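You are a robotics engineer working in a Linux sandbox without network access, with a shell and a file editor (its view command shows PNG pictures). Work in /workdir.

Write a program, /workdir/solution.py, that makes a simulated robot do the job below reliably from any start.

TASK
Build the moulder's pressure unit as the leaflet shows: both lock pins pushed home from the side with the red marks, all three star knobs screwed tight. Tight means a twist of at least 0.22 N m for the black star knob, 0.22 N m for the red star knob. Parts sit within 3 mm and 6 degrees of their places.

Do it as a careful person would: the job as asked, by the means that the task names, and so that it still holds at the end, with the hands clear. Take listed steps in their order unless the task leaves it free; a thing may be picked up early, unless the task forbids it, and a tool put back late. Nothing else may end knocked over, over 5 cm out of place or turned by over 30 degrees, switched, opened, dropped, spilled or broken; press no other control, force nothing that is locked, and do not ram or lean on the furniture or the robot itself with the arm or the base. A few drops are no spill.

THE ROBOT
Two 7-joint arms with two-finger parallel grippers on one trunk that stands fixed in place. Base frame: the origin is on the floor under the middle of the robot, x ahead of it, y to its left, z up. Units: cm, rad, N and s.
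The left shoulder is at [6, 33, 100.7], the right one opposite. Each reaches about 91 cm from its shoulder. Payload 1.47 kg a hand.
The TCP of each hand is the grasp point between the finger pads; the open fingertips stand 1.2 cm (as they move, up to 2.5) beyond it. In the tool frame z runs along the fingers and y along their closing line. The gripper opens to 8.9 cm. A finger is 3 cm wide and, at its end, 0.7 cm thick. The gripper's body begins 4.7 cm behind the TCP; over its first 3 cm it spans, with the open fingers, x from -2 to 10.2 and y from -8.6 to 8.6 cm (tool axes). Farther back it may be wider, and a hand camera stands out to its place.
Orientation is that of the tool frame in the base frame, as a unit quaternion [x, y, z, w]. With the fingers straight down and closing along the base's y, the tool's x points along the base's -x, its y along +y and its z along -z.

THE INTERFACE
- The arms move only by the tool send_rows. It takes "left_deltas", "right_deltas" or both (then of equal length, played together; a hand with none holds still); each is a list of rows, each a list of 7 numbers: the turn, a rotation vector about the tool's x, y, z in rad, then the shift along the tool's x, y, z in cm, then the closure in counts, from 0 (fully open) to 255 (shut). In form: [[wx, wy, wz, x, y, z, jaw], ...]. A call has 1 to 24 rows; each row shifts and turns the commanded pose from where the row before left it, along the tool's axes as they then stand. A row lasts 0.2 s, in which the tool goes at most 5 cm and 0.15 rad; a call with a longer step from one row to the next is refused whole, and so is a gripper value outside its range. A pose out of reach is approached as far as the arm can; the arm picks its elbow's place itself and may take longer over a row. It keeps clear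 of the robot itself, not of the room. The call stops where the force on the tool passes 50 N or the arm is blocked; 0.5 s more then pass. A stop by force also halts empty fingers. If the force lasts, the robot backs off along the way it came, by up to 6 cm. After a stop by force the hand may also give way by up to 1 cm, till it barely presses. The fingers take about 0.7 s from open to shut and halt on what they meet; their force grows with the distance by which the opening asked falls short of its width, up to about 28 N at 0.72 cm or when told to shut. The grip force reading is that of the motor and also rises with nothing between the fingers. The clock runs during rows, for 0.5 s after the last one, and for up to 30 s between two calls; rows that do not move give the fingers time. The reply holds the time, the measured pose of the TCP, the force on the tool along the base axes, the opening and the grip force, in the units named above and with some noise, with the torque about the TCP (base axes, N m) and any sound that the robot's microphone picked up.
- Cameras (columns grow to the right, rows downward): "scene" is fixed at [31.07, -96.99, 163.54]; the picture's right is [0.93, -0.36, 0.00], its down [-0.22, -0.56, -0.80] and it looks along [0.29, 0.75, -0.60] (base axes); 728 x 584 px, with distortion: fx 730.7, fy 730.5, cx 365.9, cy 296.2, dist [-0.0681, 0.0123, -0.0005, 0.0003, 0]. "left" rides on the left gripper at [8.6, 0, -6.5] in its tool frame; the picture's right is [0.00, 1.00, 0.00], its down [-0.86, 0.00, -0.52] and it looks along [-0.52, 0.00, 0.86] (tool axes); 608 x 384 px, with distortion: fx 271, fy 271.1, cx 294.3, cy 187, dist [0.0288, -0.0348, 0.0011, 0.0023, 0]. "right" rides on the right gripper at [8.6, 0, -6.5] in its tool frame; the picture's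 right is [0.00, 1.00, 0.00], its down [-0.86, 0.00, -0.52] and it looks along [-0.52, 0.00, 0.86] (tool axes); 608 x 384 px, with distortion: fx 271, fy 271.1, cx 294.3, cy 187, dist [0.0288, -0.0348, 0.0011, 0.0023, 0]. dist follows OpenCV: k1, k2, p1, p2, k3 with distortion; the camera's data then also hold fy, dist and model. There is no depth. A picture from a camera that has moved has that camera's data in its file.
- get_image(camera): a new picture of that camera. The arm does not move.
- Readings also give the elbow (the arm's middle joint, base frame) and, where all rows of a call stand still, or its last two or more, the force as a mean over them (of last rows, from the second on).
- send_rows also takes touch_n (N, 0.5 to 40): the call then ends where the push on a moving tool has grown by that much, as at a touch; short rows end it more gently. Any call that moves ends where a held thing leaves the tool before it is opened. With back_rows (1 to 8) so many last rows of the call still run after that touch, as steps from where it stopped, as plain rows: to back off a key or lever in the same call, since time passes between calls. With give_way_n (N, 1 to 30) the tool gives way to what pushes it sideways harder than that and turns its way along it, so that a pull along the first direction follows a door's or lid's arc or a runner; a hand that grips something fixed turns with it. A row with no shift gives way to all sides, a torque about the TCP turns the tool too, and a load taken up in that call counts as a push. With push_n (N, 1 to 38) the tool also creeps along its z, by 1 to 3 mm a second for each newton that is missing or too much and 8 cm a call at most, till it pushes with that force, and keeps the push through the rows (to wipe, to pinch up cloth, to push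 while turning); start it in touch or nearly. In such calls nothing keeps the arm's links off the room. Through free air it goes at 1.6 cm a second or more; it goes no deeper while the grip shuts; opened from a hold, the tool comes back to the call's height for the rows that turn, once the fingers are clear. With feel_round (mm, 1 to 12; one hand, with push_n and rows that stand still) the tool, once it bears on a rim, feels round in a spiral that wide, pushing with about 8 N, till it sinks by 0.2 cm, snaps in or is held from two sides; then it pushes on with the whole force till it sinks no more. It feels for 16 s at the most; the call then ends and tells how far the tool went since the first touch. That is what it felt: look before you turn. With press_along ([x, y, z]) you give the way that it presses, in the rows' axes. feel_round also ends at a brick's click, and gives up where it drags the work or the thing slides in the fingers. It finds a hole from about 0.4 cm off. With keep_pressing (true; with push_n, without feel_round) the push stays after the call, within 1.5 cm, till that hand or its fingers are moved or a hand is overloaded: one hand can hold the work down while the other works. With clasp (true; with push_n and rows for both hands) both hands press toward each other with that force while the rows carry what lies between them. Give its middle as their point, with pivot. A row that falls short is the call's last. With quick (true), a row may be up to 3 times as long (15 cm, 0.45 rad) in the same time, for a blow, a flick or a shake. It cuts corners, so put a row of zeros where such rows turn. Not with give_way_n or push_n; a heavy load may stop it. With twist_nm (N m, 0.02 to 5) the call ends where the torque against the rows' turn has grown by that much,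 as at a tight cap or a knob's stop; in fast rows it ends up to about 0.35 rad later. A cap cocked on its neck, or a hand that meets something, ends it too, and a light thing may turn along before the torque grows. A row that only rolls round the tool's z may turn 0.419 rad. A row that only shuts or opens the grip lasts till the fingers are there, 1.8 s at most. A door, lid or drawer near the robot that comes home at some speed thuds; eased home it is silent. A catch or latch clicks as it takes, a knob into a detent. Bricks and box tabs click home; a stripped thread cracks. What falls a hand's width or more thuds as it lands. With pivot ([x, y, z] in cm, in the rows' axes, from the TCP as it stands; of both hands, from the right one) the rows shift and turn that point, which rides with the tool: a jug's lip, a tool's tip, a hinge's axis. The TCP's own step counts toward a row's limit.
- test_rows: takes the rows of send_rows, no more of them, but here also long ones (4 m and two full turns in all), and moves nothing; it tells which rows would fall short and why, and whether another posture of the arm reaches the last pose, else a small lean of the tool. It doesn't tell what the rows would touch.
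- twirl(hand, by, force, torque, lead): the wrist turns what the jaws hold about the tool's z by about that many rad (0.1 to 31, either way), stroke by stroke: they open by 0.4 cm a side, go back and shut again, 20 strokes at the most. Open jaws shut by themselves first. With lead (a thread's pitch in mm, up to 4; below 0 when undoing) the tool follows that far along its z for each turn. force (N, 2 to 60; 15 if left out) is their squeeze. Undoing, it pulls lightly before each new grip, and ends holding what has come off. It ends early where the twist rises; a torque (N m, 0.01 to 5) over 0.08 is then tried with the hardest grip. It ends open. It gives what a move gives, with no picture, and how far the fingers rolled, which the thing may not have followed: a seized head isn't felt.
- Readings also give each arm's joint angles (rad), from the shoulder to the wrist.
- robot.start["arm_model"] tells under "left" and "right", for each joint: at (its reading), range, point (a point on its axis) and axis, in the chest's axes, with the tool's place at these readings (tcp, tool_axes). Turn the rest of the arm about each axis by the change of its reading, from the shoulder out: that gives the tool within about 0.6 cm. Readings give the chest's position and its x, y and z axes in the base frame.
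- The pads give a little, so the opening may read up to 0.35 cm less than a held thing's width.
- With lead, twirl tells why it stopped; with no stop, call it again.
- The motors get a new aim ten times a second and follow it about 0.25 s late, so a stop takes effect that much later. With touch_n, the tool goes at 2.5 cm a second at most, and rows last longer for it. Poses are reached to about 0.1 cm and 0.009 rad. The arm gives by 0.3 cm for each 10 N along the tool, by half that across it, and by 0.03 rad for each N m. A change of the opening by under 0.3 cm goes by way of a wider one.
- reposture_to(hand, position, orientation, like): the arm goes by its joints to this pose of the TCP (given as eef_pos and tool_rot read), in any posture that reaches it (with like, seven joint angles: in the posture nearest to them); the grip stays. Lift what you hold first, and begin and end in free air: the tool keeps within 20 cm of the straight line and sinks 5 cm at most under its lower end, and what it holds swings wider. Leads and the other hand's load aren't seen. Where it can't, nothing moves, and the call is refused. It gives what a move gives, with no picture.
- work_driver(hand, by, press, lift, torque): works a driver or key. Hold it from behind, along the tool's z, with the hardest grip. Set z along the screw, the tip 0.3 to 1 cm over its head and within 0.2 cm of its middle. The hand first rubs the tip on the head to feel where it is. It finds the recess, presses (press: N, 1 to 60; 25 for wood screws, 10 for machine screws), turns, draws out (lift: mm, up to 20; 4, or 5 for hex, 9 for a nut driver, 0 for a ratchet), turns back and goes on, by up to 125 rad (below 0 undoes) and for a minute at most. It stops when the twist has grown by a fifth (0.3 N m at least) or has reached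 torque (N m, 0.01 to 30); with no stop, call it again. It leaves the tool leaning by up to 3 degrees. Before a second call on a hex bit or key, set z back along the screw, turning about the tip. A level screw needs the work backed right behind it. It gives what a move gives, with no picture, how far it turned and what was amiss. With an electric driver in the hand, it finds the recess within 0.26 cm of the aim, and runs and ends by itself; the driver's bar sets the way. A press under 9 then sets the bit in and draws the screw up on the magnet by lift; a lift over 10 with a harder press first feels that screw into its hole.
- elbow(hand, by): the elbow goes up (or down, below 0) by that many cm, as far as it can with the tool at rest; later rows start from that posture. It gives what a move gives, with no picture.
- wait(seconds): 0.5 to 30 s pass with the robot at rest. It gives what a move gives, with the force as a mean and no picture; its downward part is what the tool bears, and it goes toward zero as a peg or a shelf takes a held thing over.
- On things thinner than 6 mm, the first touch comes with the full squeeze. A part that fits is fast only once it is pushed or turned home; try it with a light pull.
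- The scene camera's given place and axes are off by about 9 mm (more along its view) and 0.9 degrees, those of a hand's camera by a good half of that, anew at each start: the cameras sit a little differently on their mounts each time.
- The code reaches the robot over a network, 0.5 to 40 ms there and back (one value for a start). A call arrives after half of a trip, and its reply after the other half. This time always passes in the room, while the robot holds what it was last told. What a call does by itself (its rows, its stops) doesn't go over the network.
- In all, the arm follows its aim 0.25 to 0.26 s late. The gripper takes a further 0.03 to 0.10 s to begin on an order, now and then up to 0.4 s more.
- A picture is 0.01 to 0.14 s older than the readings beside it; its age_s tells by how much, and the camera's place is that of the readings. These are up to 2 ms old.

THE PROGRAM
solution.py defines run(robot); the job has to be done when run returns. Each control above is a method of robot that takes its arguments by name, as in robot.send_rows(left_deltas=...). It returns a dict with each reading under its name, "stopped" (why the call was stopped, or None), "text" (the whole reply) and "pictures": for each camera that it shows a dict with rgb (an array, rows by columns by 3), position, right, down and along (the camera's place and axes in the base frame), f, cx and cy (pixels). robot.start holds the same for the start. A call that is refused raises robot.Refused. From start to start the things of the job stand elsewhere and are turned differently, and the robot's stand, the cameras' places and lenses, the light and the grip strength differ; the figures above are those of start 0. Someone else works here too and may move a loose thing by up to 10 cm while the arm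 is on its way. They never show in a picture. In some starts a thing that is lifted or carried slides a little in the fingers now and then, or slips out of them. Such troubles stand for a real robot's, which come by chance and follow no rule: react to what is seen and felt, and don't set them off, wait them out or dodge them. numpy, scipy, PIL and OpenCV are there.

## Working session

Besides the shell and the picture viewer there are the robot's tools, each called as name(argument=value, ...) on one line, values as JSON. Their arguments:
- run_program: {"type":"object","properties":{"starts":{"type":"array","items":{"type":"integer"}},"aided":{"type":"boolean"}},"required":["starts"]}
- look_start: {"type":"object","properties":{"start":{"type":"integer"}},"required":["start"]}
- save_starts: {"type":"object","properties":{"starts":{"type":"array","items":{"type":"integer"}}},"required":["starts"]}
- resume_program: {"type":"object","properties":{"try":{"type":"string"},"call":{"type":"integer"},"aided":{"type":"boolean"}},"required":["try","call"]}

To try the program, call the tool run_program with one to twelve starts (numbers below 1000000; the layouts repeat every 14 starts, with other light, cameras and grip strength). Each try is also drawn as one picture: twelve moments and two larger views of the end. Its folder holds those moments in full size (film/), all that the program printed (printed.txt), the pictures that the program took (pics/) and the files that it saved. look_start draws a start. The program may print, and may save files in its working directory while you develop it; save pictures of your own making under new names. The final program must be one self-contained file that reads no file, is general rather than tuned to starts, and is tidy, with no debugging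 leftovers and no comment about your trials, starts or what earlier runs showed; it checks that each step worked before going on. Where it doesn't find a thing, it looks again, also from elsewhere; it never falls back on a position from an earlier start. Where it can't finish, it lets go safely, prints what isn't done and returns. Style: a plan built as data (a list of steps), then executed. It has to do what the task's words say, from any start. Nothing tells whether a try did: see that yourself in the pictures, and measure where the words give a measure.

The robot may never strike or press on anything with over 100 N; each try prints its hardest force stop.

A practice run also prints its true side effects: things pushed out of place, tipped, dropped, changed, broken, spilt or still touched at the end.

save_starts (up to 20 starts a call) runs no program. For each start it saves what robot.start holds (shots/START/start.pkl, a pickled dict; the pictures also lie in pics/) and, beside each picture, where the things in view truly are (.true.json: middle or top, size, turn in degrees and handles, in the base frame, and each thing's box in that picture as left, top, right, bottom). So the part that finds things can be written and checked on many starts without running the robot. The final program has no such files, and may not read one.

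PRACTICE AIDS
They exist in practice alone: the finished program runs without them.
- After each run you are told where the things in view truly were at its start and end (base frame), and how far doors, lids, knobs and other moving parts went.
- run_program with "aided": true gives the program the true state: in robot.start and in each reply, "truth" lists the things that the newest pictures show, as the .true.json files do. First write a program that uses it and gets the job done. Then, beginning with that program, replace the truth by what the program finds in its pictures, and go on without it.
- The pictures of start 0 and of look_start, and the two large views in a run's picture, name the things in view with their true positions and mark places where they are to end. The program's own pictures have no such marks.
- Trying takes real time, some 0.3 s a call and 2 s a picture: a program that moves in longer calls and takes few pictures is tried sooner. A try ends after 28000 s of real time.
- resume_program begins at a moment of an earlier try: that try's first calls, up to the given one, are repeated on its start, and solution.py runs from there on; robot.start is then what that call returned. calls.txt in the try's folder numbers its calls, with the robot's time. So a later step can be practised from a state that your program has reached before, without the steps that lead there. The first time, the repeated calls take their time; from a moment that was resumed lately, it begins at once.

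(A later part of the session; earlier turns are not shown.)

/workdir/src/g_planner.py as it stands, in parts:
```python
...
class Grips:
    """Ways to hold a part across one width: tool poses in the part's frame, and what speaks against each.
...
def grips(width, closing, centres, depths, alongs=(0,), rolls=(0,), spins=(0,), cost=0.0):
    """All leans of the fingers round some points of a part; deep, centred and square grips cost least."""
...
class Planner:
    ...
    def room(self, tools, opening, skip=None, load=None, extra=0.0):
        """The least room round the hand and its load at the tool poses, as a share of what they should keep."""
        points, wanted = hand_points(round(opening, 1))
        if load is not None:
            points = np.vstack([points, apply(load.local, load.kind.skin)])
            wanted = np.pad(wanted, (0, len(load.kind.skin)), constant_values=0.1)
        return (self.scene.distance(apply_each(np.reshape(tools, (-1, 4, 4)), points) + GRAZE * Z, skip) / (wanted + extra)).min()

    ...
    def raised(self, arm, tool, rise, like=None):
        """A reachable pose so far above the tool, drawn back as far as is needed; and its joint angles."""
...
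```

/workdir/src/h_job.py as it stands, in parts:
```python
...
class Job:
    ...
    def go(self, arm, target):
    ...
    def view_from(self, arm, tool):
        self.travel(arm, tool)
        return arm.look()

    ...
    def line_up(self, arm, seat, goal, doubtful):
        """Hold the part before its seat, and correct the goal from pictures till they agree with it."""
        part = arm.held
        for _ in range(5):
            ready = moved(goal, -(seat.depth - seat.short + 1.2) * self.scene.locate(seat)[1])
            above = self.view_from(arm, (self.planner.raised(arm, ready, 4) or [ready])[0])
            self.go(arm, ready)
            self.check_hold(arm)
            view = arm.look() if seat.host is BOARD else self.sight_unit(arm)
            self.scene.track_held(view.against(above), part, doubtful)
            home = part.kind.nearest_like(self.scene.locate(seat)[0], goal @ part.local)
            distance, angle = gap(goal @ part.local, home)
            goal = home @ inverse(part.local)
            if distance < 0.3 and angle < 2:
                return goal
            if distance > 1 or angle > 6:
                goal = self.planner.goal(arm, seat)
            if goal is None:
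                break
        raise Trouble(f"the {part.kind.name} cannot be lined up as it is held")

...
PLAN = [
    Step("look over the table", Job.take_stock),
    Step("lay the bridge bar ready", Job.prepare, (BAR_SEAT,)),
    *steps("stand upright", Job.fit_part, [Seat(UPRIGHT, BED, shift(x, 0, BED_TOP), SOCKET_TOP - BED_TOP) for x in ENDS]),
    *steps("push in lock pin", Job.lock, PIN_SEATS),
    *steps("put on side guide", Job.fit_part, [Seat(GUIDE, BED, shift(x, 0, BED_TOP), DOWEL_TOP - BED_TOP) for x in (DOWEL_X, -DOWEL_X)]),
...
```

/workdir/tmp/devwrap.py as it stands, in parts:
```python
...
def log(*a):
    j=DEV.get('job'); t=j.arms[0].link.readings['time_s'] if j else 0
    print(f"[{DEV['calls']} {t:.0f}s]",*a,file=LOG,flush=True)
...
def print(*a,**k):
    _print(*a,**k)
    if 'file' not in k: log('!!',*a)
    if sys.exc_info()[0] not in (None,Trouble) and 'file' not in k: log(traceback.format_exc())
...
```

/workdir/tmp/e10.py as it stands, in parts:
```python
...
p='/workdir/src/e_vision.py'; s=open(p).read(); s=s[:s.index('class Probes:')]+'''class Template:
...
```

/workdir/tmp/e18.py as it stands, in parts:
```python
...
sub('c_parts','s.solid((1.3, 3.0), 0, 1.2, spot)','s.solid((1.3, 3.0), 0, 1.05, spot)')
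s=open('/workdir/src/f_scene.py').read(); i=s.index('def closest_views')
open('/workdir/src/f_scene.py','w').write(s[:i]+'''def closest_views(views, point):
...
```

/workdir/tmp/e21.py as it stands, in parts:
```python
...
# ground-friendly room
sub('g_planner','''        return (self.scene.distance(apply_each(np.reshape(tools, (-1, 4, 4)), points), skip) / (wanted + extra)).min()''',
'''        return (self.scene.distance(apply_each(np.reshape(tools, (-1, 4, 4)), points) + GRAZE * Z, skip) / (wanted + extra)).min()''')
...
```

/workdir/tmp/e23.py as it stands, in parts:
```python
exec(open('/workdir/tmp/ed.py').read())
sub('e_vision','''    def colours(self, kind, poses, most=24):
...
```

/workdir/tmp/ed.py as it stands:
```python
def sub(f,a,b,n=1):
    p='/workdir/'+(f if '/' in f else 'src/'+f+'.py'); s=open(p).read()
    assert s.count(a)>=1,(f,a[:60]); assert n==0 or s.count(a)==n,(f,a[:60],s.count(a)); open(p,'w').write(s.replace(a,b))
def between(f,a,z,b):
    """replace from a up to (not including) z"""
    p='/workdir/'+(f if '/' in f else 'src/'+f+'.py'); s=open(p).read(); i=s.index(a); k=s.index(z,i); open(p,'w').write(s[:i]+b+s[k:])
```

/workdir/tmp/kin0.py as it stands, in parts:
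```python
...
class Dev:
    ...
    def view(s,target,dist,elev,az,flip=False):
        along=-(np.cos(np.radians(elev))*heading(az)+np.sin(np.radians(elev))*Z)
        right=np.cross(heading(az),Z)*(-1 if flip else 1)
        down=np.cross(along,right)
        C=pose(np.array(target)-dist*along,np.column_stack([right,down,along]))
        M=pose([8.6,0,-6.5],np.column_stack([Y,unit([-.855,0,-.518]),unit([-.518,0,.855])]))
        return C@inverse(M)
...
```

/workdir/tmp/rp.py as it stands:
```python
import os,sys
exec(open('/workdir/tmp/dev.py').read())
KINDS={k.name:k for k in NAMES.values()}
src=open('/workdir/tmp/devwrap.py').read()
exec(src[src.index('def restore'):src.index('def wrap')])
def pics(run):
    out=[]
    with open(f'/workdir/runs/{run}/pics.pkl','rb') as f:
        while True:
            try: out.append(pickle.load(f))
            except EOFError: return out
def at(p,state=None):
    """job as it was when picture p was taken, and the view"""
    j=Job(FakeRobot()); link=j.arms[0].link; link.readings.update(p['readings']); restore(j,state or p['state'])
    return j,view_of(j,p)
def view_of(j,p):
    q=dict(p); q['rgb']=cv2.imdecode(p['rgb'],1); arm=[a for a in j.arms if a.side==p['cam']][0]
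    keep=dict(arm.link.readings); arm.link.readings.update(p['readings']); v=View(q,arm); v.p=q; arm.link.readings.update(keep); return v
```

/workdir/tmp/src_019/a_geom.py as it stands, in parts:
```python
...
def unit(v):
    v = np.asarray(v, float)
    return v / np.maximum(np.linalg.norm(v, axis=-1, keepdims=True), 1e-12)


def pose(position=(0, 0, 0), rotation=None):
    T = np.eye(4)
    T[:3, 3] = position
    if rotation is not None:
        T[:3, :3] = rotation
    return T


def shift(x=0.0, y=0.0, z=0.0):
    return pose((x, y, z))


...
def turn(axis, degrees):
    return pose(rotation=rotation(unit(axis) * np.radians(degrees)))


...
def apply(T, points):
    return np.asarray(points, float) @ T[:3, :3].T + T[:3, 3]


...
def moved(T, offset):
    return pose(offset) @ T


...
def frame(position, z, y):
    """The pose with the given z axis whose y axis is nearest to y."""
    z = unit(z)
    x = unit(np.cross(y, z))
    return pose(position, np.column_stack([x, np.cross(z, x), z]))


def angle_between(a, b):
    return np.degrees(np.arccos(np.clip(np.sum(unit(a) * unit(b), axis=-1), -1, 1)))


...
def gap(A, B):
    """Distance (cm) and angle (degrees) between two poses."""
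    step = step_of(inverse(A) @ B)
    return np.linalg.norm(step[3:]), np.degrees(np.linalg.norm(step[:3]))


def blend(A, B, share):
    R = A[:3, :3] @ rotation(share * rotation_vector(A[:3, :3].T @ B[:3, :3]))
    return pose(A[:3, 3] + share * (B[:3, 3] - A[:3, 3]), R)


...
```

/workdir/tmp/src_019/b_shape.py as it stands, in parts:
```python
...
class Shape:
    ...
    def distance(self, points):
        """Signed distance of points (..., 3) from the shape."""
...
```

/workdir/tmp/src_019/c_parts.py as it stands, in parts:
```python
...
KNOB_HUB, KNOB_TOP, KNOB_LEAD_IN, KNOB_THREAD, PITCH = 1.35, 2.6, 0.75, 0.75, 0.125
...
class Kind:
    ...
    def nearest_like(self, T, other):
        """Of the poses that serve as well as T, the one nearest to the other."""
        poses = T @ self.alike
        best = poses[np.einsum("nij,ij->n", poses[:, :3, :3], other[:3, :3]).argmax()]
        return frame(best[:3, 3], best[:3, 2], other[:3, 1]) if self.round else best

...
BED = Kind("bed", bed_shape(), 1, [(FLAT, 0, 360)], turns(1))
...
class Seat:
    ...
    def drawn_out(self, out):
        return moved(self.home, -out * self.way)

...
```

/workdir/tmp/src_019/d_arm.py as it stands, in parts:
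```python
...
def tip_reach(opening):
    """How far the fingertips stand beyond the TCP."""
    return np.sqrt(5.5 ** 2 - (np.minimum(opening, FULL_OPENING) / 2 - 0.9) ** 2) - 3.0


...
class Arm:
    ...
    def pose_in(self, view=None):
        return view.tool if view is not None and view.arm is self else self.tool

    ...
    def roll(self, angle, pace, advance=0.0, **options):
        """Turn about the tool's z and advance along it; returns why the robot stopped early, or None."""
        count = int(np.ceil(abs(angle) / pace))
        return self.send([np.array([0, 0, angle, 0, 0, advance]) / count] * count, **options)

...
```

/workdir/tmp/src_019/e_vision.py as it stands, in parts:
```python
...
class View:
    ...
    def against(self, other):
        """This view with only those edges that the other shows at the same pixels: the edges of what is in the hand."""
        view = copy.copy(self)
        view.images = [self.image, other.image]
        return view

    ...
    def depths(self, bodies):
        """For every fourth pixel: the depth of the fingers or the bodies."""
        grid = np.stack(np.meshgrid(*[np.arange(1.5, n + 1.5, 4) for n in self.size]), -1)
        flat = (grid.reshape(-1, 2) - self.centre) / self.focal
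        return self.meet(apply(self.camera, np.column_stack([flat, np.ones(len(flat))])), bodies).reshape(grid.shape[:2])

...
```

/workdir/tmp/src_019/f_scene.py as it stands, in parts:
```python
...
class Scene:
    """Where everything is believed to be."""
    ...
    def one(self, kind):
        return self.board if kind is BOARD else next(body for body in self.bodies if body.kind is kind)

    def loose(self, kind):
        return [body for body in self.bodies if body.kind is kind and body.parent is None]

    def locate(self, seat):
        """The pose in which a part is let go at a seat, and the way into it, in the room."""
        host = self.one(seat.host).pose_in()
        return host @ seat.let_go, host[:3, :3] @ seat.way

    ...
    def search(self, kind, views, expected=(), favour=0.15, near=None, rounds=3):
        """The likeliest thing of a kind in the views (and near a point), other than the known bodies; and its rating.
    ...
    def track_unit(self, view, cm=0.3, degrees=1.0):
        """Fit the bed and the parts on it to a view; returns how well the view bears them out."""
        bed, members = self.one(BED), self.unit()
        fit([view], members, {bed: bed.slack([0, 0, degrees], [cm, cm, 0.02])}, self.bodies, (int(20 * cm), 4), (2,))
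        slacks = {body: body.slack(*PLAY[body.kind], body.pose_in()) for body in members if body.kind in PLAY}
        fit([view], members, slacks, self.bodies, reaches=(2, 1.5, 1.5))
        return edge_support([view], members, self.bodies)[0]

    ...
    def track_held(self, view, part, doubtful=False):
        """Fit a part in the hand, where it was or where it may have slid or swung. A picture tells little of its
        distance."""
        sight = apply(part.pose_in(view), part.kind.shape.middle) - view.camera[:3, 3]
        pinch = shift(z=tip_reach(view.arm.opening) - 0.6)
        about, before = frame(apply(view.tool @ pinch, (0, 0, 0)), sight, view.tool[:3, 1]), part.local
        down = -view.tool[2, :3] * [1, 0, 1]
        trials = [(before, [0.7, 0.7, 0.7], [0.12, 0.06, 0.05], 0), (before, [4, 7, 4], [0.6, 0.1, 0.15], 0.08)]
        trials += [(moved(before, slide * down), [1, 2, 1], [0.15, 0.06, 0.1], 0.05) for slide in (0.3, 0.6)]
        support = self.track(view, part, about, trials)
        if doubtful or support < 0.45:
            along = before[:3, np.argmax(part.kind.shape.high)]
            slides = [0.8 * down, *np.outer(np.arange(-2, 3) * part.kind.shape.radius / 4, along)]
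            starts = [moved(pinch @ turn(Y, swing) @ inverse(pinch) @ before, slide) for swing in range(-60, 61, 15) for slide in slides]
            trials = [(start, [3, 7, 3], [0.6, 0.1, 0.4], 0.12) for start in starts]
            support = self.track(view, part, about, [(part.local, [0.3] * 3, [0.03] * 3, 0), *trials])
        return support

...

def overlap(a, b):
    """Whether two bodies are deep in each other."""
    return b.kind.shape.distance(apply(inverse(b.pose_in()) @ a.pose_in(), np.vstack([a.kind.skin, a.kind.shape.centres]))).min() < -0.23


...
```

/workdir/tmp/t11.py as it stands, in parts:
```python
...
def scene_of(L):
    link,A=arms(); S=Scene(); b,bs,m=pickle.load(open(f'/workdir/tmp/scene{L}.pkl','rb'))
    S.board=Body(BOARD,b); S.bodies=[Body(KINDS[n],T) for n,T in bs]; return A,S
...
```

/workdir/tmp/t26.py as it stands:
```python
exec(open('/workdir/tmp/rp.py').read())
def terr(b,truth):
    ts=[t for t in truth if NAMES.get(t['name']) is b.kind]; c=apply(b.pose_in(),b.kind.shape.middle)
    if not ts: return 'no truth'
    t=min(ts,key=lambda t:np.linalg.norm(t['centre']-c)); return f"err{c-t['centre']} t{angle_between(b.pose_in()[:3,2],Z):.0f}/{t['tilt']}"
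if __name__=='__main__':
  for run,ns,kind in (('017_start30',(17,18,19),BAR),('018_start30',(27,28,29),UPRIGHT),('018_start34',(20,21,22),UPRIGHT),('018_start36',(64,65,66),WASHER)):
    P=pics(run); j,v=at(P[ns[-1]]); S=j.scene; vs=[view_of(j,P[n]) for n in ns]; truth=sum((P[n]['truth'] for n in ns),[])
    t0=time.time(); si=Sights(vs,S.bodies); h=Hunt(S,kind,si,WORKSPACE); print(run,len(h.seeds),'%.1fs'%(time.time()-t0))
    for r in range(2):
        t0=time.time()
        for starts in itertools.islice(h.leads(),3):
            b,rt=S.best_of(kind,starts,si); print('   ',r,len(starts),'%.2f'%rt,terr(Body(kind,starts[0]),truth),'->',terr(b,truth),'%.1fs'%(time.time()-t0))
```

```bash
cd /workdir && export OMP_NUM_THREADS=1 OPENBLAS_NUM_THREADS=1 && cat > tmp/t40.py <<'E'
# held regression: every pair of pictures with a held part; start from the belief at the pick
exec(open('/workdir/tmp/t26.py').read().split("if __name__")[0])
import re
def held_cases(run):
    P=pics(run); L=open(f'/workdir/runs/{run}/log.txt').read().splitlines(); first=None
    for b in L:
        if 'picked' in b: first=None; count=0
        m=re.search(r'held #(\d+) ([\d.]+)',b)
        if m:
            n=int(m[1]); j,v=at(P[n]); part=v.arm.held; count+=1
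            if first is None: first=part.local
            if count<=2: yield n,j,v,view_of(j,P[n-1]),part,first,float(m[2]),P[n]['truth']
def rel(j,part,truth):
    e=against(part,truth); eb=against(j.scene.one(BED),truth)[0]
    return e[0]-(eb if np.abs(eb).max()<1 else 0), e[1],e[2]
if __name__=='__main__':
  for run in sys.argv[1:]:
    t0=time.time(); k=0
    for n,j,v,va,part,first,old,truth in held_cases(run):
        j.scene.track_unit(v); part.local=first; r=j.scene.track_held(v.against(va),part); k+=1
        e,t,tt=rel(j,part,truth); d=apply(part.local,part.kind.shape.middle)-apply(first,part.kind.shape.middle)
        if np.abs(e).max()>0.33 or np.linalg.norm(d)>0.3 or abs(r-old)>0.08: print('  ',run,part.kind.name,n,'old %.2f new %.2f'%(old,r),'d',d,'err',e,'t%.0f/%.0f'%(t,tt))
    print(run,k,'%.0fs'%(time.time()-t0),flush=True)
E
cat tmp/ed.py; python - <<'E'
exec(open('tmp/ed.py').read())
sub('src/f_scene.py',"""        trials += [(moved(before, slide * down), [1, 2, 1], [0.15, 0.06, 0.1], 0.05) for slide in (0.3, 0.6)]
""","""        slid = [moved(before, slide * down) for slide in np.arange(0.3, 3.1, 0.3)]
        trials += [(start, [1, 2, 1], [0.15, 0.06, 0.1], 0.05) for start in slid if is_pinched(part.kind, start, view.arm.opening)]
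""")
sub('src/f_scene.py',"""def overlap(a, b):""","""def is_pinched(kind, T, opening):
    \"\"\"Whether a thing at a pose in the tool's frame touches both pads.\"\"\"
    x, y, z = apply(T, kind.skin).T
    y = y[(np.abs(x) < 1.7) & (z < tip_reach(opening) + 0.2)]
    return len(y) > 0 and np.ptp(y) > opening - 0.5


def overlap(a, b):""")
E
(python tmp/t40.py 019_start44 019_start22 019_start39 019_start37 018_start29 018_start30 018_start31> tmp/o1.txt &  python tmp/t40.py 019_start32 019_start40 019_start41 019_start48 018_start34 018_start36 018_start38 > tmp/o2.txt; wait); cat tmp/o1.txt tmp/o2.txt
```

```text
def sub(f,a,b,n=1):
    p='/workdir/'+(f if '/' in f else 'src/'+f+'.py'); s=open(p).read()
    assert s.count(a)>=1,(f,a[:60]); assert n==0 or s.count(a)==n,(f,a[:60],s.count(a)); open(p,'w').write(s.replace(a,b))
def between(f,a,z,b):
    """replace from a up to (not including) z"""
    p='/workdir/'+(f if '/' in f else 'src/'+f+'.py'); s=open(p).read(); i=s.index(a); k=s.index(z,i); open(p,'w').write(s[:i]+b+s[k:])
   019_start44 upright 18 old 0.72 new 0.72 d [-0.36  0.03  0.39] err [-0.26  0.13 -0.51] t2/1
   019_start44 upright 20 old 0.78 new 0.78 d [-0.36  0.03  0.38] err [-0.21  0.21 -0.4 ] t0/1
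   019_start44 upright 24 old 0.68 new 0.80 d [-0.76  0.03  1.95] err [-0.24  0.01 -0.28] t1/0
   019_start44 upright 26 old 0.62 new 0.77 d [-0.76  0.03  1.96] err [-0.19  0.01 -0.29] t3/2
019_start44 4 7s
   019_start22 lock pin 28 old 0.78 new 0.70 d [0.07 0.   0.05] err [-0.1   0.01  0.13] t102/80
019_start22 23 40s
   019_start39 side guide 44 old 0.72 new 0.72 d [-0.16  0.1   0.24] err [-0.01  0.23 -0.23] t1/2
019_start39 17 33s
019_start37 7 5s
018_start29 16 24s
018_start30 2 2s
018_start31 15 24s
   019_start32 upright 18 old 0.66 new 0.82 d [-0.84  0.01  1.96] err [-0.22  0.05 -0.08] t1/0
   019_start32 upright 21 old 0.69 new 0.85 d [-0.85  0.01  1.95] err [-0.16  0.11 -0.19] t1/0
   019_start32 upright 52 old 0.82 new 0.82 d [-0.28  0.02  0.15] err [-0.13  0.02 -0.18] t2/1
   019_start32 upright 54 old 0.75 new 0.75 d [-0.27  0.02  0.16] err [-0.1   0.04 -0.23] t0/1
019_start32 18 29s
   019_start40 lock pin 32 old 0.65 new 0.65 d [-0.32  0.03  0.36] err [-0.37 -0.09 -0.34] t89/91
019_start40 18 29s
019_start41 14 23s
019_start48 14 21s
018_start34 1 1s
   018_start36 side guide 46 old 0.66 new 0.74 d [-0.01  0.01  0.04] err [-0.13  0.05 -0.14] t1/1
018_start36 12 11s
   018_start38 upright 21 old 0.71 new 0.80 d [0.02 0.02 0.  ] err [-0.21  0.01 -0.04] t0/1
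   018_start38 upright 23 old 0.67 new 0.78 d [0.02 0.02 0.01] err [-0.2   0.01 -0.08] t0/1
018_start38 17 23s
```

```bash
cd /workdir && export OMP_NUM_THREADS=1 OPENBLAS_NUM_THREADS=1 && cat > tmp/t41.py <<'E'
exec(open('/workdir/tmp/t40.py').read().split("if __name__=='__main__':\n  for run")[0])
orig=Scene.track
def spy(self,view,part,about,trials,sights=None):
    out=[]
    for tr in trials:
        r=orig(self,view,part,about,[tr],sights); out.append((r,part.local))
    DEVT.append(out); return orig(self,view,part,about,trials,sights)
Scene.track=spy
for run in sys.argv[1:]:
    last=None
    for n,j,v,va,part,first,old,truth in held_cases(run):
        DEVT=[]; j.scene.track_unit(v); part.local=first; e0=rel(j,part,truth)[0]; r=j.scene.track_held(v.against(va),part)
        o=DEVT[0]; best=max(range(len(o)),key=lambda k:o[k][0])
        part.local=o[best][1]; e1=rel(j,part,truth)[0]; part.local=o[0][1]; e2=rel(j,part,truth)[0]
        if o[best][0]-o[0][0]>0.03 or abs(e0[2])>0.25: print(run[1:],part.kind.name[-7:],n,'true slide %.2f'%e0[2],'sup',np.array([x[0] for x in o]),'err0',e2,'errbest',e1,flush=True)
E
(python tmp/t41.py 019_start44 019_start22 019_start39 019_start37 018_start29 018_start30 018_start31 017_start29 017_start30 017_start31 > tmp/o1.txt 2>&1 &  python tmp/t41.py 019_start32 019_start40 019_start41 019_start48 018_start34 018_start36 018_start38 017_start34 017_start36 017_start38 > tmp/o2.txt 2>&1; wait); cat tmp/o1.txt tmp/o2.txt | cut -c1-200
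```

```text
19_start44 upright 18 true slide -0.02 sup [0.6  0.63 0.66 0.72 0.44 0.43 0.43 0.42 0.44 0.39 0.38 0.4 ] err0 [-0.14 -0.07 -0.04] errbest [-0.26  0.13 -0.51]
19_start44 upright 20 true slide 0.08 sup [0.65 0.7  0.73 0.78 0.49 0.49 0.47 0.49 0.48 0.51 0.44 0.43] err0 [-0.08  0.    0.05] errbest [-0.21  0.21 -0.4 ]
19_start44 upright 24 true slide 1.82 sup [0.47 0.68 0.56 0.57 0.5  0.67 0.73 0.76 0.8  0.77 0.76 0.65] err0 [-0.25 -0.    1.84] errbest [-0.24  0.01 -0.28]
19_start44 upright 26 true slide 1.81 sup [0.49 0.61 0.49 0.47 0.56 0.68 0.72 0.77 0.77 0.73 0.71 0.74] err0 [-0.23 -0.07  1.83] errbest [-0.19  0.01 -0.29]
19_start22 upright 18 true slide -0.03 sup [0.85 0.89 0.88 0.66 0.64 0.63 0.62 0.61 0.61 0.6  0.58 0.59] err0 [-0.16  0.02 -0.05] errbest [-0.17  0.05 -0.14]
19_start22 ock pin 26 true slide 0.11 sup [0.67 0.79 0.69 0.56 0.34 0.33] err0 [-0.09  0.02  0.09] errbest [-0.01  0.09  0.25]
19_start22 ock pin 28 true slide 0.18 sup [0.7  0.78 0.73 0.74 0.28 0.33] err0 [-0.1   0.01  0.13] errbest [0.   0.02 0.28]
19_start22 ock pin 31 true slide -0.00 sup [0.69 0.78 0.76 0.67 0.63 0.46 0.26] err0 [-0.17 -0.04 -0.  ] errbest [-0.17 -0.04  0.08]
19_start22 ock pin 37 true slide 0.19 sup [0.71 0.76 0.8  0.79 0.45 0.42] err0 [-0.09  0.    0.18] errbest [-0.17 -0.01 -0.08]
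19_start22 ock pin 39 true slide 0.26 sup [0.74 0.78 0.78 0.79 0.39 0.39] err0 [-0.03  0.    0.25] errbest [-0.2  -0.02 -0.23]
19_start22 e guide 47 true slide 0.03 sup [0.69 0.75 0.75 0.59 0.49 0.39 0.38 0.38] err0 [-0.09 -0.09  0.03] errbest [-0.15 -0.08  0.02]
19_start22 dge bar 70 true slide 0.03 sup [0.68 0.72 0.65 0.6  0.51] err0 [-0.14 -0.08  0.04] errbest [-0.14 -0.07  0.06]
19_start22 ar knob 92 true slide -0.10 sup [0.76 0.79 0.74 0.58 0.35 0.27 0.25 0.22 0.24] err0 [-0.12 -0.17 -0.07] errbest [-0.09 -0.13 -0.  ]
19_start22 ar knob 104 true slide 0.03 sup [0.73 0.78 0.75 0.67 0.65 0.42 0.24 0.24 0.24] err0 [ 0.   -0.05  0.04] errbest [-0.01 -0.02  0.03]
19_start39 upright 18 true slide 0.21 sup [0.77 0.81 0.84 0.72 0.63 0.61 0.59 0.59 0.56 0.55 0.52 0.52] err0 [-0.07  0.19  0.2 ] errbest [-0.14  0.19 -0.05]
19_start39 e guide 38 true slide 0.00 sup [0.57 0.63 0.64 0.61 0.58 0.49 0.42 0.32] err0 [-0.13  0.07 -0.03] errbest [-0.13  0.04 -0.14]
19_start39 e guide 42 true slide 0.04 sup [0.66 0.69 0.72 0.62 0.59] err0 [-0.02  0.12 -0.03] errbest [ 0.01  0.25 -0.21]
19_start39 e guide 44 true slide 0.04 sup [0.64 0.69 0.72 0.59 0.61] err0 [-0.05  0.11 -0.04] errbest [-0.01  0.23 -0.23]
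19_start39 ar knob 72 true slide -0.03 sup [0.58 0.75 0.29 0.28 0.29 0.28 0.26 0.28 0.3  0.3 ] err0 [-0.16  0.14  0.07] errbest [-0.04  0.14  0.1 ]
19_start39 ar knob 74 true slide -0.07 sup [0.29 0.75 0.28 0.28 0.29 0.26 0.3  0.3  0.28 0.27] err0 [ 0.04  0.2  -0.  ] errbest [-0.05  0.2   0.07]
19_start37 upright 22 true slide -0.04 sup [0.74 0.84 0.77 0.71 0.59 0.55 0.54 0.5  0.52 0.54 0.55 0.55] err0 [-0.2   0.03 -0.03] errbest [-0.16 -0.01 -0.03]
19_start37 ock pin 26 true slide 0.07 sup [0.69 0.79 0.77 0.38 0.38] err0 [-0.05  0.05  0.07] errbest [-0.01  0.09  0.18]
19_start37 ock pin 28 true slide 0.15 sup [0.64 0.72 0.72 0.33 0.25] err0 [-0.03 -0.04  0.16] errbest [ 0.02 -0.    0.27]
19_start37 ock pin 34 true slide -0.00 sup [0.58 0.71 0.64 0.54 0.35 0.3 ] err0 [-0.13  0.04  0.01] errbest [-0.16  0.04  0.04]
19_start37 ock pin 36 true slide 0.06 sup [0.6  0.73 0.67 0.53 0.33 0.29] err0 [-0.06 -0.02  0.07] errbest [-0.09 -0.01  0.12]
18_start29 upright 18 true slide 0.02 sup [0.62 0.62 0.77 0.57 0.56 0.55 0.55 0.54 0.55 0.55 0.52 0.53] err0 [-0.15 -0.02 -0.  ] errbest [-0.12  0.14 -0.21]
18_start29 upright 20 true slide 0.04 sup [0.64 0.8  0.81 0.74 0.55 0.52 0.51 0.46 0.53 0.44 0.5  0.5 ] err0 [-0.17 -0.06  0.02] errbest [-0.14  0.08 -0.19]
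18_start29 ock pin 29 true slide 0.04 sup [0.75 0.8  0.83 0.76 0.77 0.51] err0 [-0.13  0.06  0.04] errbest [-0.2   0.07 -0.2 ]
18_start29 ock pin 31 true slide 0.09 sup [0.73 0.8  0.82 0.76 0.7  0.6 ] err0 [-0.15  0.03  0.09] errbest [-0.24  0.04 -0.14]
18_start29 ock pin 37 true slide 0.02 sup [0.72 0.76 0.75 0.68 0.37 0.23] err0 [-0.1   0.06  0.03] errbest [-0.11  0.06  0.07]
18_start29 e guide 49 true slide 0.06 sup [0.62 0.66 0.69 0.6  0.44 0.42 0.34] err0 [-0.07  0.03  0.03] errbest [-0.11  0.03 -0.07]
18_start30 upright 22 true slide -0.04 sup [0.56 0.8  0.75 0.75 0.53 0.52 0.51 0.51 0.49 0.49 0.5  0.47] err0 [-0.13  0.   -0.06] errbest [-0.16  0.08 -0.11]
18_start30 upright 24 true slide 0.02 sup [0.54 0.77 0.73 0.72 0.52 0.52 0.53 0.5  0.48 0.47 0.47 0.48] err0 [-0.18 -0.09  0.  ] errbest [-0.19  0.03 -0.06]
18_start31 e guide 42 true slide 0.11 sup [0.61 0.67 0.61 0.59 0.51 0.5  0.37] err0 [-0.1   0.06  0.02] errbest [-0.11 -0.01 -0.04]
18_start31  sleeve 54 true slide -0.00 sup [0.74 0.8  0.79 0.12 0.15 0.13 0.17] err0 [-0.05  0.08  0.01] errbest [-0.01  0.15 -0.01]
17_start31 upright 23 true slide 0.05 sup [0.15 0.23 0.2  0.19 0.18 0.17 0.14 0.16 0.17 0.16 0.16 0.14] err0 [0.05 0.09 0.06] errbest [0.13 0.15 0.01]
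19_start32 upright 18 true slide 2.05 sup [0.61 0.63 0.65 0.66 0.72 0.71 0.7  0.73 0.82 0.81 0.69 0.67] err0 [-0.21  0.1   2.12] errbest [-0.22  0.05 -0.08]
19_start32 upright 21 true slide 1.94 sup [0.6  0.63 0.66 0.69 0.72 0.71 0.71 0.75 0.85 0.83 0.71 0.69] err0 [-0.18  0.15  2.01] errbest [-0.16  0.11 -0.19]
19_start32 upright 52 true slide 0.09 sup [0.62 0.72 0.82 0.74 0.64 0.48 0.47 0.47 0.44 0.45 0.44 0.42] err0 [-0.16  0.15  0.08] errbest [-0.13  0.02 -0.18]
19_start32 upright 54 true slide 0.05 sup [0.54 0.72 0.75 0.68 0.61 0.58 0.49 0.39 0.33 0.49 0.46 0.34] err0 [-0.09  0.18  0.03] errbest [-0.1   0.04 -0.23]
19_start32 ock pin 59 true slide -0.05 sup [0.66 0.72 0.72 0.67 0.34 0.34] err0 [-0.19  0.02 -0.08] errbest [-0.31  0.06 -0.22]
19_start32 ock pin 65 true slide -0.13 sup [0.73 0.81 0.76 0.69 0.3  0.32] err0 [-0.32  0.16 -0.19] errbest [-0.3   0.13 -0.12]
19_start32 ock pin 67 true slide -0.18 sup [0.68 0.8  0.74 0.67 0.29 0.53] err0 [-0.3   0.13 -0.26] errbest [-0.26  0.09 -0.14]
19_start32 e plate 90 true slide 0.03 sup [0.52 0.56 0.56 0.43 0.39 0.36] err0 [-0.01  0.01  0.03] errbest [ 0.03 -0.    0.02]
19_start32 washer 106 true slide 0.28 sup [0.46 0.65 0.52 0.55] err0 [-0.1   0.05  0.26] errbest [-0.03  0.08  0.26]
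19_start32 washer 108 true slide 0.22 sup [0.47 0.74 0.59 0.63] err0 [-0.08  0.12  0.19] errbest [-0.02  0.12  0.18]
19_start40 ock pin 32 true slide 0.05 sup [0.57 0.67 0.64 0.65 0.37 0.36] err0 [-0.1  -0.    0.05] errbest [-0.08  0.    0.14]
19_start40 ock pin 34 true slide 0.04 sup [0.61 0.72 0.68 0.66 0.33 0.29] err0 [-0.15  0.02  0.05] errbest [-0.11  0.04  0.16]
19_start40 ock pin 40 true slide 0.02 sup [0.68 0.74 0.71 0.63 0.53 0.3 ] err0 [-0.09  0.02  0.03] errbest [-0.11  0.02  0.06]
19_start40 e guide 50 true slide 0.07 sup [0.61 0.66 0.64 0.54 0.35 0.35 0.24 0.29] err0 [-0.11  0.04  0.06] errbest [-0.02  0.03 -0.01]
19_start40  sleeve 58 true slide 0.15 sup [0.7  0.8  0.78 0.65 0.16 0.5  0.28 0.3 ] err0 [-0.02 -0.01  0.14] errbest [-0.04 -0.03  0.08]
19_start40  sleeve 60 true slide 0.12 sup [0.73 0.8  0.82 0.68 0.2  0.23 0.28 0.29] err0 [-0.09 -0.02  0.11] errbest [-0.19 -0.07 -0.1 ]
19_start40 washer 68 true slide 0.07 sup [0.63 0.66 0.65 0.52] err0 [-0.06 -0.08  0.05] errbest [-0.06 -0.09  0.04]
19_start40 washer 72 true slide 0.09 sup [0.57 0.64 0.61 0.5 ] err0 [-0.11  0.04  0.09] errbest [-0.06  0.02  0.14]
19_start40 ar knob 90 true slide 0.01 sup [0.84 0.87 0.83 0.61 0.58 0.39 0.37 0.35] err0 [-0.11  0.02  0.02] errbest [-0.07  0.05  0.07]
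19_start41 upright 18 true slide 0.00 sup [0.87 0.91 0.9  0.67 0.66 0.66 0.66 0.66 0.67 0.62 0.63 0.63] err0 [-0.1   0.04 -0.04] errbest [-0.1   0.06 -0.09]
19_start41 ock pin 26 true slide 0.09 sup [0.73 0.78 0.77 0.68 0.35 0.3 ] err0 [-0.13  0.03  0.09] errbest [-0.15  0.03  0.09]
19_start41  sleeve 50 true slide 0.01 sup [0.77 0.84 0.65 0.5  0.61 0.43 0.42 0.46] err0 [-0.07  0.    0.  ] errbest [-0.08  0.   -0.01]
19_start41 dge bar 54 true slide 0.01 sup [0.63 0.67 0.62 0.6  0.55] err0 [-0.08  0.02  0.  ] errbest [-0.08 -0.01 -0.  ]
19_start41 washer 62 true slide 0.02 sup [0.69 0.72 0.71 0.65] err0 [-0.15  0.07 -0.  ] errbest [-0.15  0.07 -0.01]
19_start41 ar knob 66 true slide 0.04 sup [0.76 0.79 0.74 0.59 0.28 0.3  0.27 0.28 0.22] err0 [-0.13 -0.1   0.08] errbest [-0.11 -0.07  0.12]
19_start48 upright 17 true slide 0.06 sup [0.59 0.63 0.61 0.4  0.41 0.42 0.34 0.37 0.34 0.36 0.34 0.34] err0 [-0.13  0.03  0.06] errbest [-0.13 -0.03  0.02]
19_start48 upright 21 true slide -0.12 sup [0.77 0.81 0.81 0.73 0.46 0.52 0.56 0.57 0.59 0.61 0.6  0.59] err0 [-0.2   0.08 -0.09] errbest [-0.16  0.08 -0.13]
19_start48 ock pin 25 true slide 0.11 sup [0.52 0.66 0.64 0.6  0.33 0.35] err0 [-0.12 -0.02  0.11] errbest [-0.16 -0.01  0.13]
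19_start48 ock pin 31 true slide 0.05 sup [0.54 0.59 0.6  0.56 0.55 0.29] err0 [-0.15  0.02  0.04] errbest [-0.24  0.04 -0.21]
19_start48 e guide 41 true slide -0.01 sup [0.66 0.7  0.58 0.62 0.48 0.46 0.32 0.33] err0 [-0.04  0.    0.07] errbest [-0.06  0.02  0.17]
19_start48 dge bar 53 true slide 0.05 sup [0.61 0.66 0.64 0.6  0.48] err0 [-0.16 -0.04 -0.02] errbest [-0.16 -0.04 -0.03]
19_start48 ar knob 77 true slide 0.04 sup [0.78 0.83 0.8  0.6  0.47 0.38 0.3  0.23 0.21] err0 [-0.21 -0.05  0.02] errbest [-0.2  -0.02  0.04]
18_start34 upright 17 true slide 0.03 sup [0.64 0.79 0.81 0.54 0.42 0.57 0.56 0.58 0.54 0.56 0.5  0.51] err0 [-0.11 -0.05  0.02] errbest [-0.11 -0.2  -0.19]
18_start36 upright 18 true slide 0.04 sup [0.74 0.79 0.79 0.73 0.57 0.58 0.58 0.58 0.56 0.57 0.57 0.55] err0 [-0.2   0.02  0.01] errbest [-0.2   0.12 -0.17]
18_start36 ock pin 26 true slide 0.01 sup [0.69 0.76 0.75 0.69 0.64 0.36] err0 [-0.15  0.04  0.01] errbest [-0.17  0.03  0.03]
18_start36 ock pin 28 true slide 0.08 sup [0.7  0.76 0.76 0.68 0.55 0.35] err0 [-0.1  -0.01  0.08] errbest [-0.1  -0.02  0.13]
18_start36 ock pin 34 true slide 0.02 sup [0.74 0.77 0.77 0.71 0.45 0.45] err0 [-0.11 -0.    0.02] errbest [-0.19  0.01 -0.2 ]
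18_start36 e guide 40 true slide 0.05 sup [0.68 0.69 0.73 0.67 0.58 0.48 0.37] err0 [-0.07 -0.02  0.03] errbest [-0.12 -0.02 -0.05]
18_start36 dge bar 61 true slide 0.02 sup [0.6  0.62 0.65 0.64 0.43] err0 [-0.1   0.    0.02] errbest [-0.07  0.04 -0.22]
18_start38 upright 17 true slide -0.06 sup [0.81 0.88 0.88 0.63 0.59 0.58 0.57 0.57 0.57 0.52 0.54 0.55] err0 [-0.11 -0.04 -0.08] errbest [-0.12 -0.01 -0.16]
18_start38 ock pin 28 true slide 0.00 sup [0.75 0.82 0.83 0.79 0.41] err0 [-0.13 -0.03  0.02] errbest [-0.25  0.02 -0.16]
18_start38 ock pin 30 true slide -0.06 sup [0.72 0.81 0.79 0.74 0.35] err0 [-0.17  0.   -0.05] errbest [-0.13 -0.03  0.04]
18_start38 ock pin 37 true slide -0.02 sup [0.52 0.72 0.65 0.6  0.27 0.26 0.23] err0 [-0.19  0.03 -0.02] errbest [-0.23  0.02  0.01]
18_start38 ock pin 39 true slide -0.02 sup [0.53 0.68 0.65 0.58 0.24 0.28] err0 [-0.15 -0.01 -0.01] errbest [-0.18 -0.02  0.02]
18_start38 e guide 49 true slide 0.14 sup [0.68 0.73 0.67 0.56 0.5  0.38] err0 [-0.05  0.06  0.08] errbest [-0.05  0.05 -0.01]
18_start38  sleeve 59 true slide 0.02 sup [0.91 0.96 0.92 0.82 0.64 0.6  0.59] err0 [-0.14 -0.04  0.02] errbest [-0.15 -0.02 -0.  ]
17_start34 dge bar 16 true slide -0.07 sup [0.2  0.26 0.18 0.17] err0 [-0.13 -0.04 -0.09] errbest [-0.16 -0.28 -0.14]
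17_start36 upright 19 true slide 0.36 sup [0.22 0.21 0.23 0.22 0.2  0.19 0.19 0.17 0.21 0.18 0.19 0.18] err0 [-0.19  0.07  0.38] errbest [-0.19  0.04  0.06]
17_start36 upright 20 true slide 0.30 sup [0.66 0.76 0.8  0.85 0.8  0.62 0.51 0.51 0.51 0.48 0.47 0.49] err0 [-0.09 -0.12  0.2 ] errbest [-0.15  0.17 -0.23]
```

```bash
cd /workdir && export OMP_NUM_THREADS=1 OPENBLAS_NUM_THREADS=1 && python - <<'E'
exec(open('tmp/ed.py').read())
sub('f_scene',"[0.15, 0.06, 0.1], 0.05) for start in slid","[0.15, 0.06, 0.1], 0.1) for start in slid")
sub('h_job',"""            above = self.view_from(arm, (self.planner.raised(arm, ready, 4) or [ready])[0])
            self.go(arm, ready)
""","""            high, low = ((self.planner.raised(arm, ready, rise) or [ready])[0] for rise in (6, 2))
            above = self.view_from(arm, high)
            self.go(arm, low)
""")
sub('g_planner',"constant_values=0.1)","constant_values=1.0)")
E
cat > tmp/drop.py <<'E'
# own little drop simulation from the measured shapes, for offline planner tests
exec(open('/workdir/tmp/t11.py').read().split('def cdesc')[0])
import mujoco
def geoms(shape,extra=''):
    o=''
    for c,h,r in zip(shape.centres/100,shape.halves/100,shape.round):
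        o+=f'<geom type="cylinder" size="{h[0]} {h[2]}" pos="{c[0]} {c[1]} {c[2]}" {extra}/>' if r else f'<geom type="box" size="{h[0]} {h[1]} {h[2]}" pos="{c[0]} {c[1]} {c[2]}" {extra}/>'
    return o
def at_(T):
    q=Rotation.from_matrix(T[:3,:3]).as_quat(); p=T[:3,3]/100
    return f'pos="{p[0]} {p[1]} {p[2]}" quat="{q[3]} {q[0]} {q[1]} {q[2]}"'
def settle(S,part,T,v=np.zeros(6),pusher=None,secs=1.6):
    st=''.join(f'<body {at_(b.pose_in())}>{geoms(b.kind.shape)}</body>' for b in [S.board,*S.bodies] if b is not part)
    pu='' if pusher is None else f'<body mocap="true" {at_(pusher[1][0])}>{geoms(pusher[0])}</body>'
    m=mujoco.MjModel.from_xml_string(f'''<mujoco><option timestep="0.001" cone="elliptic"/><default><geom friction="0.6 0.002 0.0002" condim="6" solref="0.004 0.7" density="2000"/></default>
    <worldbody><geom type="box" size=".4 .65 .05" pos=".905 {S.board.local[1,3]/100} .69"/>{st}<body {at_(T)}><freejoint/>{geoms(part.kind.shape)}</body>{pu}</worldbody></mujoco>''')
    d=mujoco.MjData(m); d.qvel[:]=v
    if pusher is not None:
        for a,b in zip(pusher[1],pusher[1][1:]):
            n=int(200*max(gap(a,b)[0],.5))
            for k in range(n):
                P=blend(a,b,(k+1)/n); d.mocap_pos[0]=P[:3,3]/100; d.mocap_quat[0]=np.roll(Rotation.from_matrix(P[:3,:3]).as_quat(),1); mujoco.mj_step(m,d)
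        d.mocap_pos[0,2]=3
    mujoco.mj_step(m,d,int(secs*1000))
    return pose(d.qpos[:3]*100,Rotation.from_quat(np.roll(d.qpos[3:7],-1)).as_matrix())
def stage(L,upto):
    A,S=scene_of(L); seated={}
    for st in PLAN[2:upto]:
        seat=st.arguments[0]; p=S.loose(seat.kind)[0]; p.parent=S.one(seat.host); p.local=seat.drawn_out(-KNOB_THREAD*('knob' in seat.kind.name))
    return A,S,PLAN[upto].arguments[0]
def dropped(L,upto,seed):
    A,S,seat=stage(L,upto); R=np.random.default_rng([L,upto,seed]); part=S.loose(seat.kind)[0]
    goal=part.kind.nearest_like(moved(S.locate(seat)[0],-(seat.depth-seat.short)*S.locate(seat)[1]),part.local)
    s=np.clip(R.uniform(-.25,1.4),0,1); T=moved(blend(part.local,goal,s),np.r_[R.normal(size=2)*(0.3+2*s*(1-s)),0])
    while S.distance(apply(T,part.kind.skin),part).min()<(2.8 if 0<s<1 else 0.5): T=moved(T,.5*Z)
    T=moved(T,R.uniform(0,6)*Z); way=unit((goal-part.local)[:3,3]*[1,1,0])
    part.local=settle(S,part,T,np.r_[way*R.uniform(0,.2)*(0<s<1),R.normal(size=3)*R.choice([1,4,8])]); return A,S,seat,part
if __name__=='__main__':
    out={}
    for upto in range(2,16):
        for L in range(14):
            for seed in range(3): A,S,seat,part=dropped(L,upto,seed); out[L,upto,seed]=part.local
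        Ts=np.array([T for k,T in out.items() if k[1]==upto]); print(PLAN[upto].name,'off',(Ts[:,2,3]<70).sum(),'tilts',np.histogram(angle_between(Ts[:,:3,2],Z),[0,3,20,70,110,160,181])[0],'z',np.histogram(Ts[:,2,3],[70,75.2,77,79,82,99])[0],flush=True)
    pickle.dump(out,open('/workdir/tmp/drops.pkl','wb'))
E
time python tmp/drop.py
```

```text
stand upright 1 off 0 tilts [ 3  0  1 37  1  0] z [ 1 20 20  1  0]
stand upright 2 off 0 tilts [ 5  0  0 36  1  0] z [ 0 11 30  1  0]
push in lock pin 1 off 1 tilts [ 0  0  1 40  1  0] z [ 0 28 13  0  0]
push in lock pin 2 off 0 tilts [ 0  0  3 35  4  0] z [ 3 25 14  0  0]
put on side guide 1 off 0 tilts [22  3  3  9  1  4] z [ 9 22 10  1  0]
put on side guide 2 off 0 tilts [15  9  2 15  0  1] z [13 15 14  0  0]
lay in the pressure plate off 0 tilts [21  8 10  0  3  0] z [12  2 17  9  2]
put on the gap sleeve off 4 tilts [ 5  0  5 31  1  0] z [ 5 21  6  6  0]
put on the bridge bar off 1 tilts [12  3  8  1  2 16] z [ 1 19  3 16  2]
put on washer 1 off 4 tilts [17  1  5  5  4 10] z [14 17  3  1  3]
put on washer 2 off 2 tilts [20  0  3  5  2 12] z [15 18  1  1  5]
screw on black star knob 1 off 11 tilts [ 3  1 18  7  5  8] z [ 5 18  5  2  1]
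screw on black star knob 2 off 5 tilts [ 1  0 20  6  3 12] z [ 2 24  6  2  3]
screw on the red star knob off 4 tilts [ 5  3 14  5  0 15] z [13  9 14  1  1]
real	1m4.787s
user	1m4.548s
sys	0m0.167s
```

```bash
cd /workdir && sed -n 1,14p src/a_geom.py && sed -n 75,83p src/a_geom.py && python - <<'E'
exec(open('tmp/ed.py').read())
between('g_planner','def grips(width','def bar_grips','''def grips(width, closing, centres, depths, alongs=(0,), rolls=(0,), spins=(0,), cost=0.0, gap=1.8):
    """All leans of the fingers round some points of a part; deep and square grips near the first point cost least."""
    poses, costs = [], []
    for spin, centre, roll, tilt, depth, along in itertools.product(spins, centres, rolls, range(-180, 180, 10), depths, alongs):
        lean = turn(Z, spin) @ frame(centre, np.roll(closing, 1), closing) @ turn(Y, tilt) @ turn(X, roll)
        poses.append(lean @ shift(along, 0, depth - tip_reach(width)))
        costs.append(cost + 0.5 * (depths[0] - depth) / max(depths[0], 0.5) + 0.4 * along ** 2 + abs(roll) / 15 + 0.1 * math.dist(centre, centres[0]))
    return Grips(width, np.array(poses), np.array(costs), gap)


''')
E
grep -n "import" src/*.py
```

```text
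import copy
import functools
import itertools
import operator
from dataclasses import dataclass, field

import cv2
import numpy as np
from scipy import ndimage
from scipy.spatial import KDTree
from scipy.spatial.transform import Rotation

# ---------------------------------------------------------------- geometry



def frame(position, z, y):
    """The pose with the given z axis whose y axis is nearest to y."""
    z = unit(z)
    x = unit(np.cross(y, z))
    return pose(position, np.column_stack([x, np.cross(z, x), z]))


src/a_geom.py:1:import copy
src/a_geom.py:2:import functools
src/a_geom.py:3:import itertools
src/a_geom.py:4:import operator
src/a_geom.py:5:from dataclasses import dataclass, field
src/a_geom.py:7:import cv2
src/a_geom.py:8:import numpy as np
src/a_geom.py:9:from scipy import ndimage
src/a_geom.py:10:from scipy.spatial import KDTree
src/a_geom.py:11:from scipy.spatial.transform import Rotation
```

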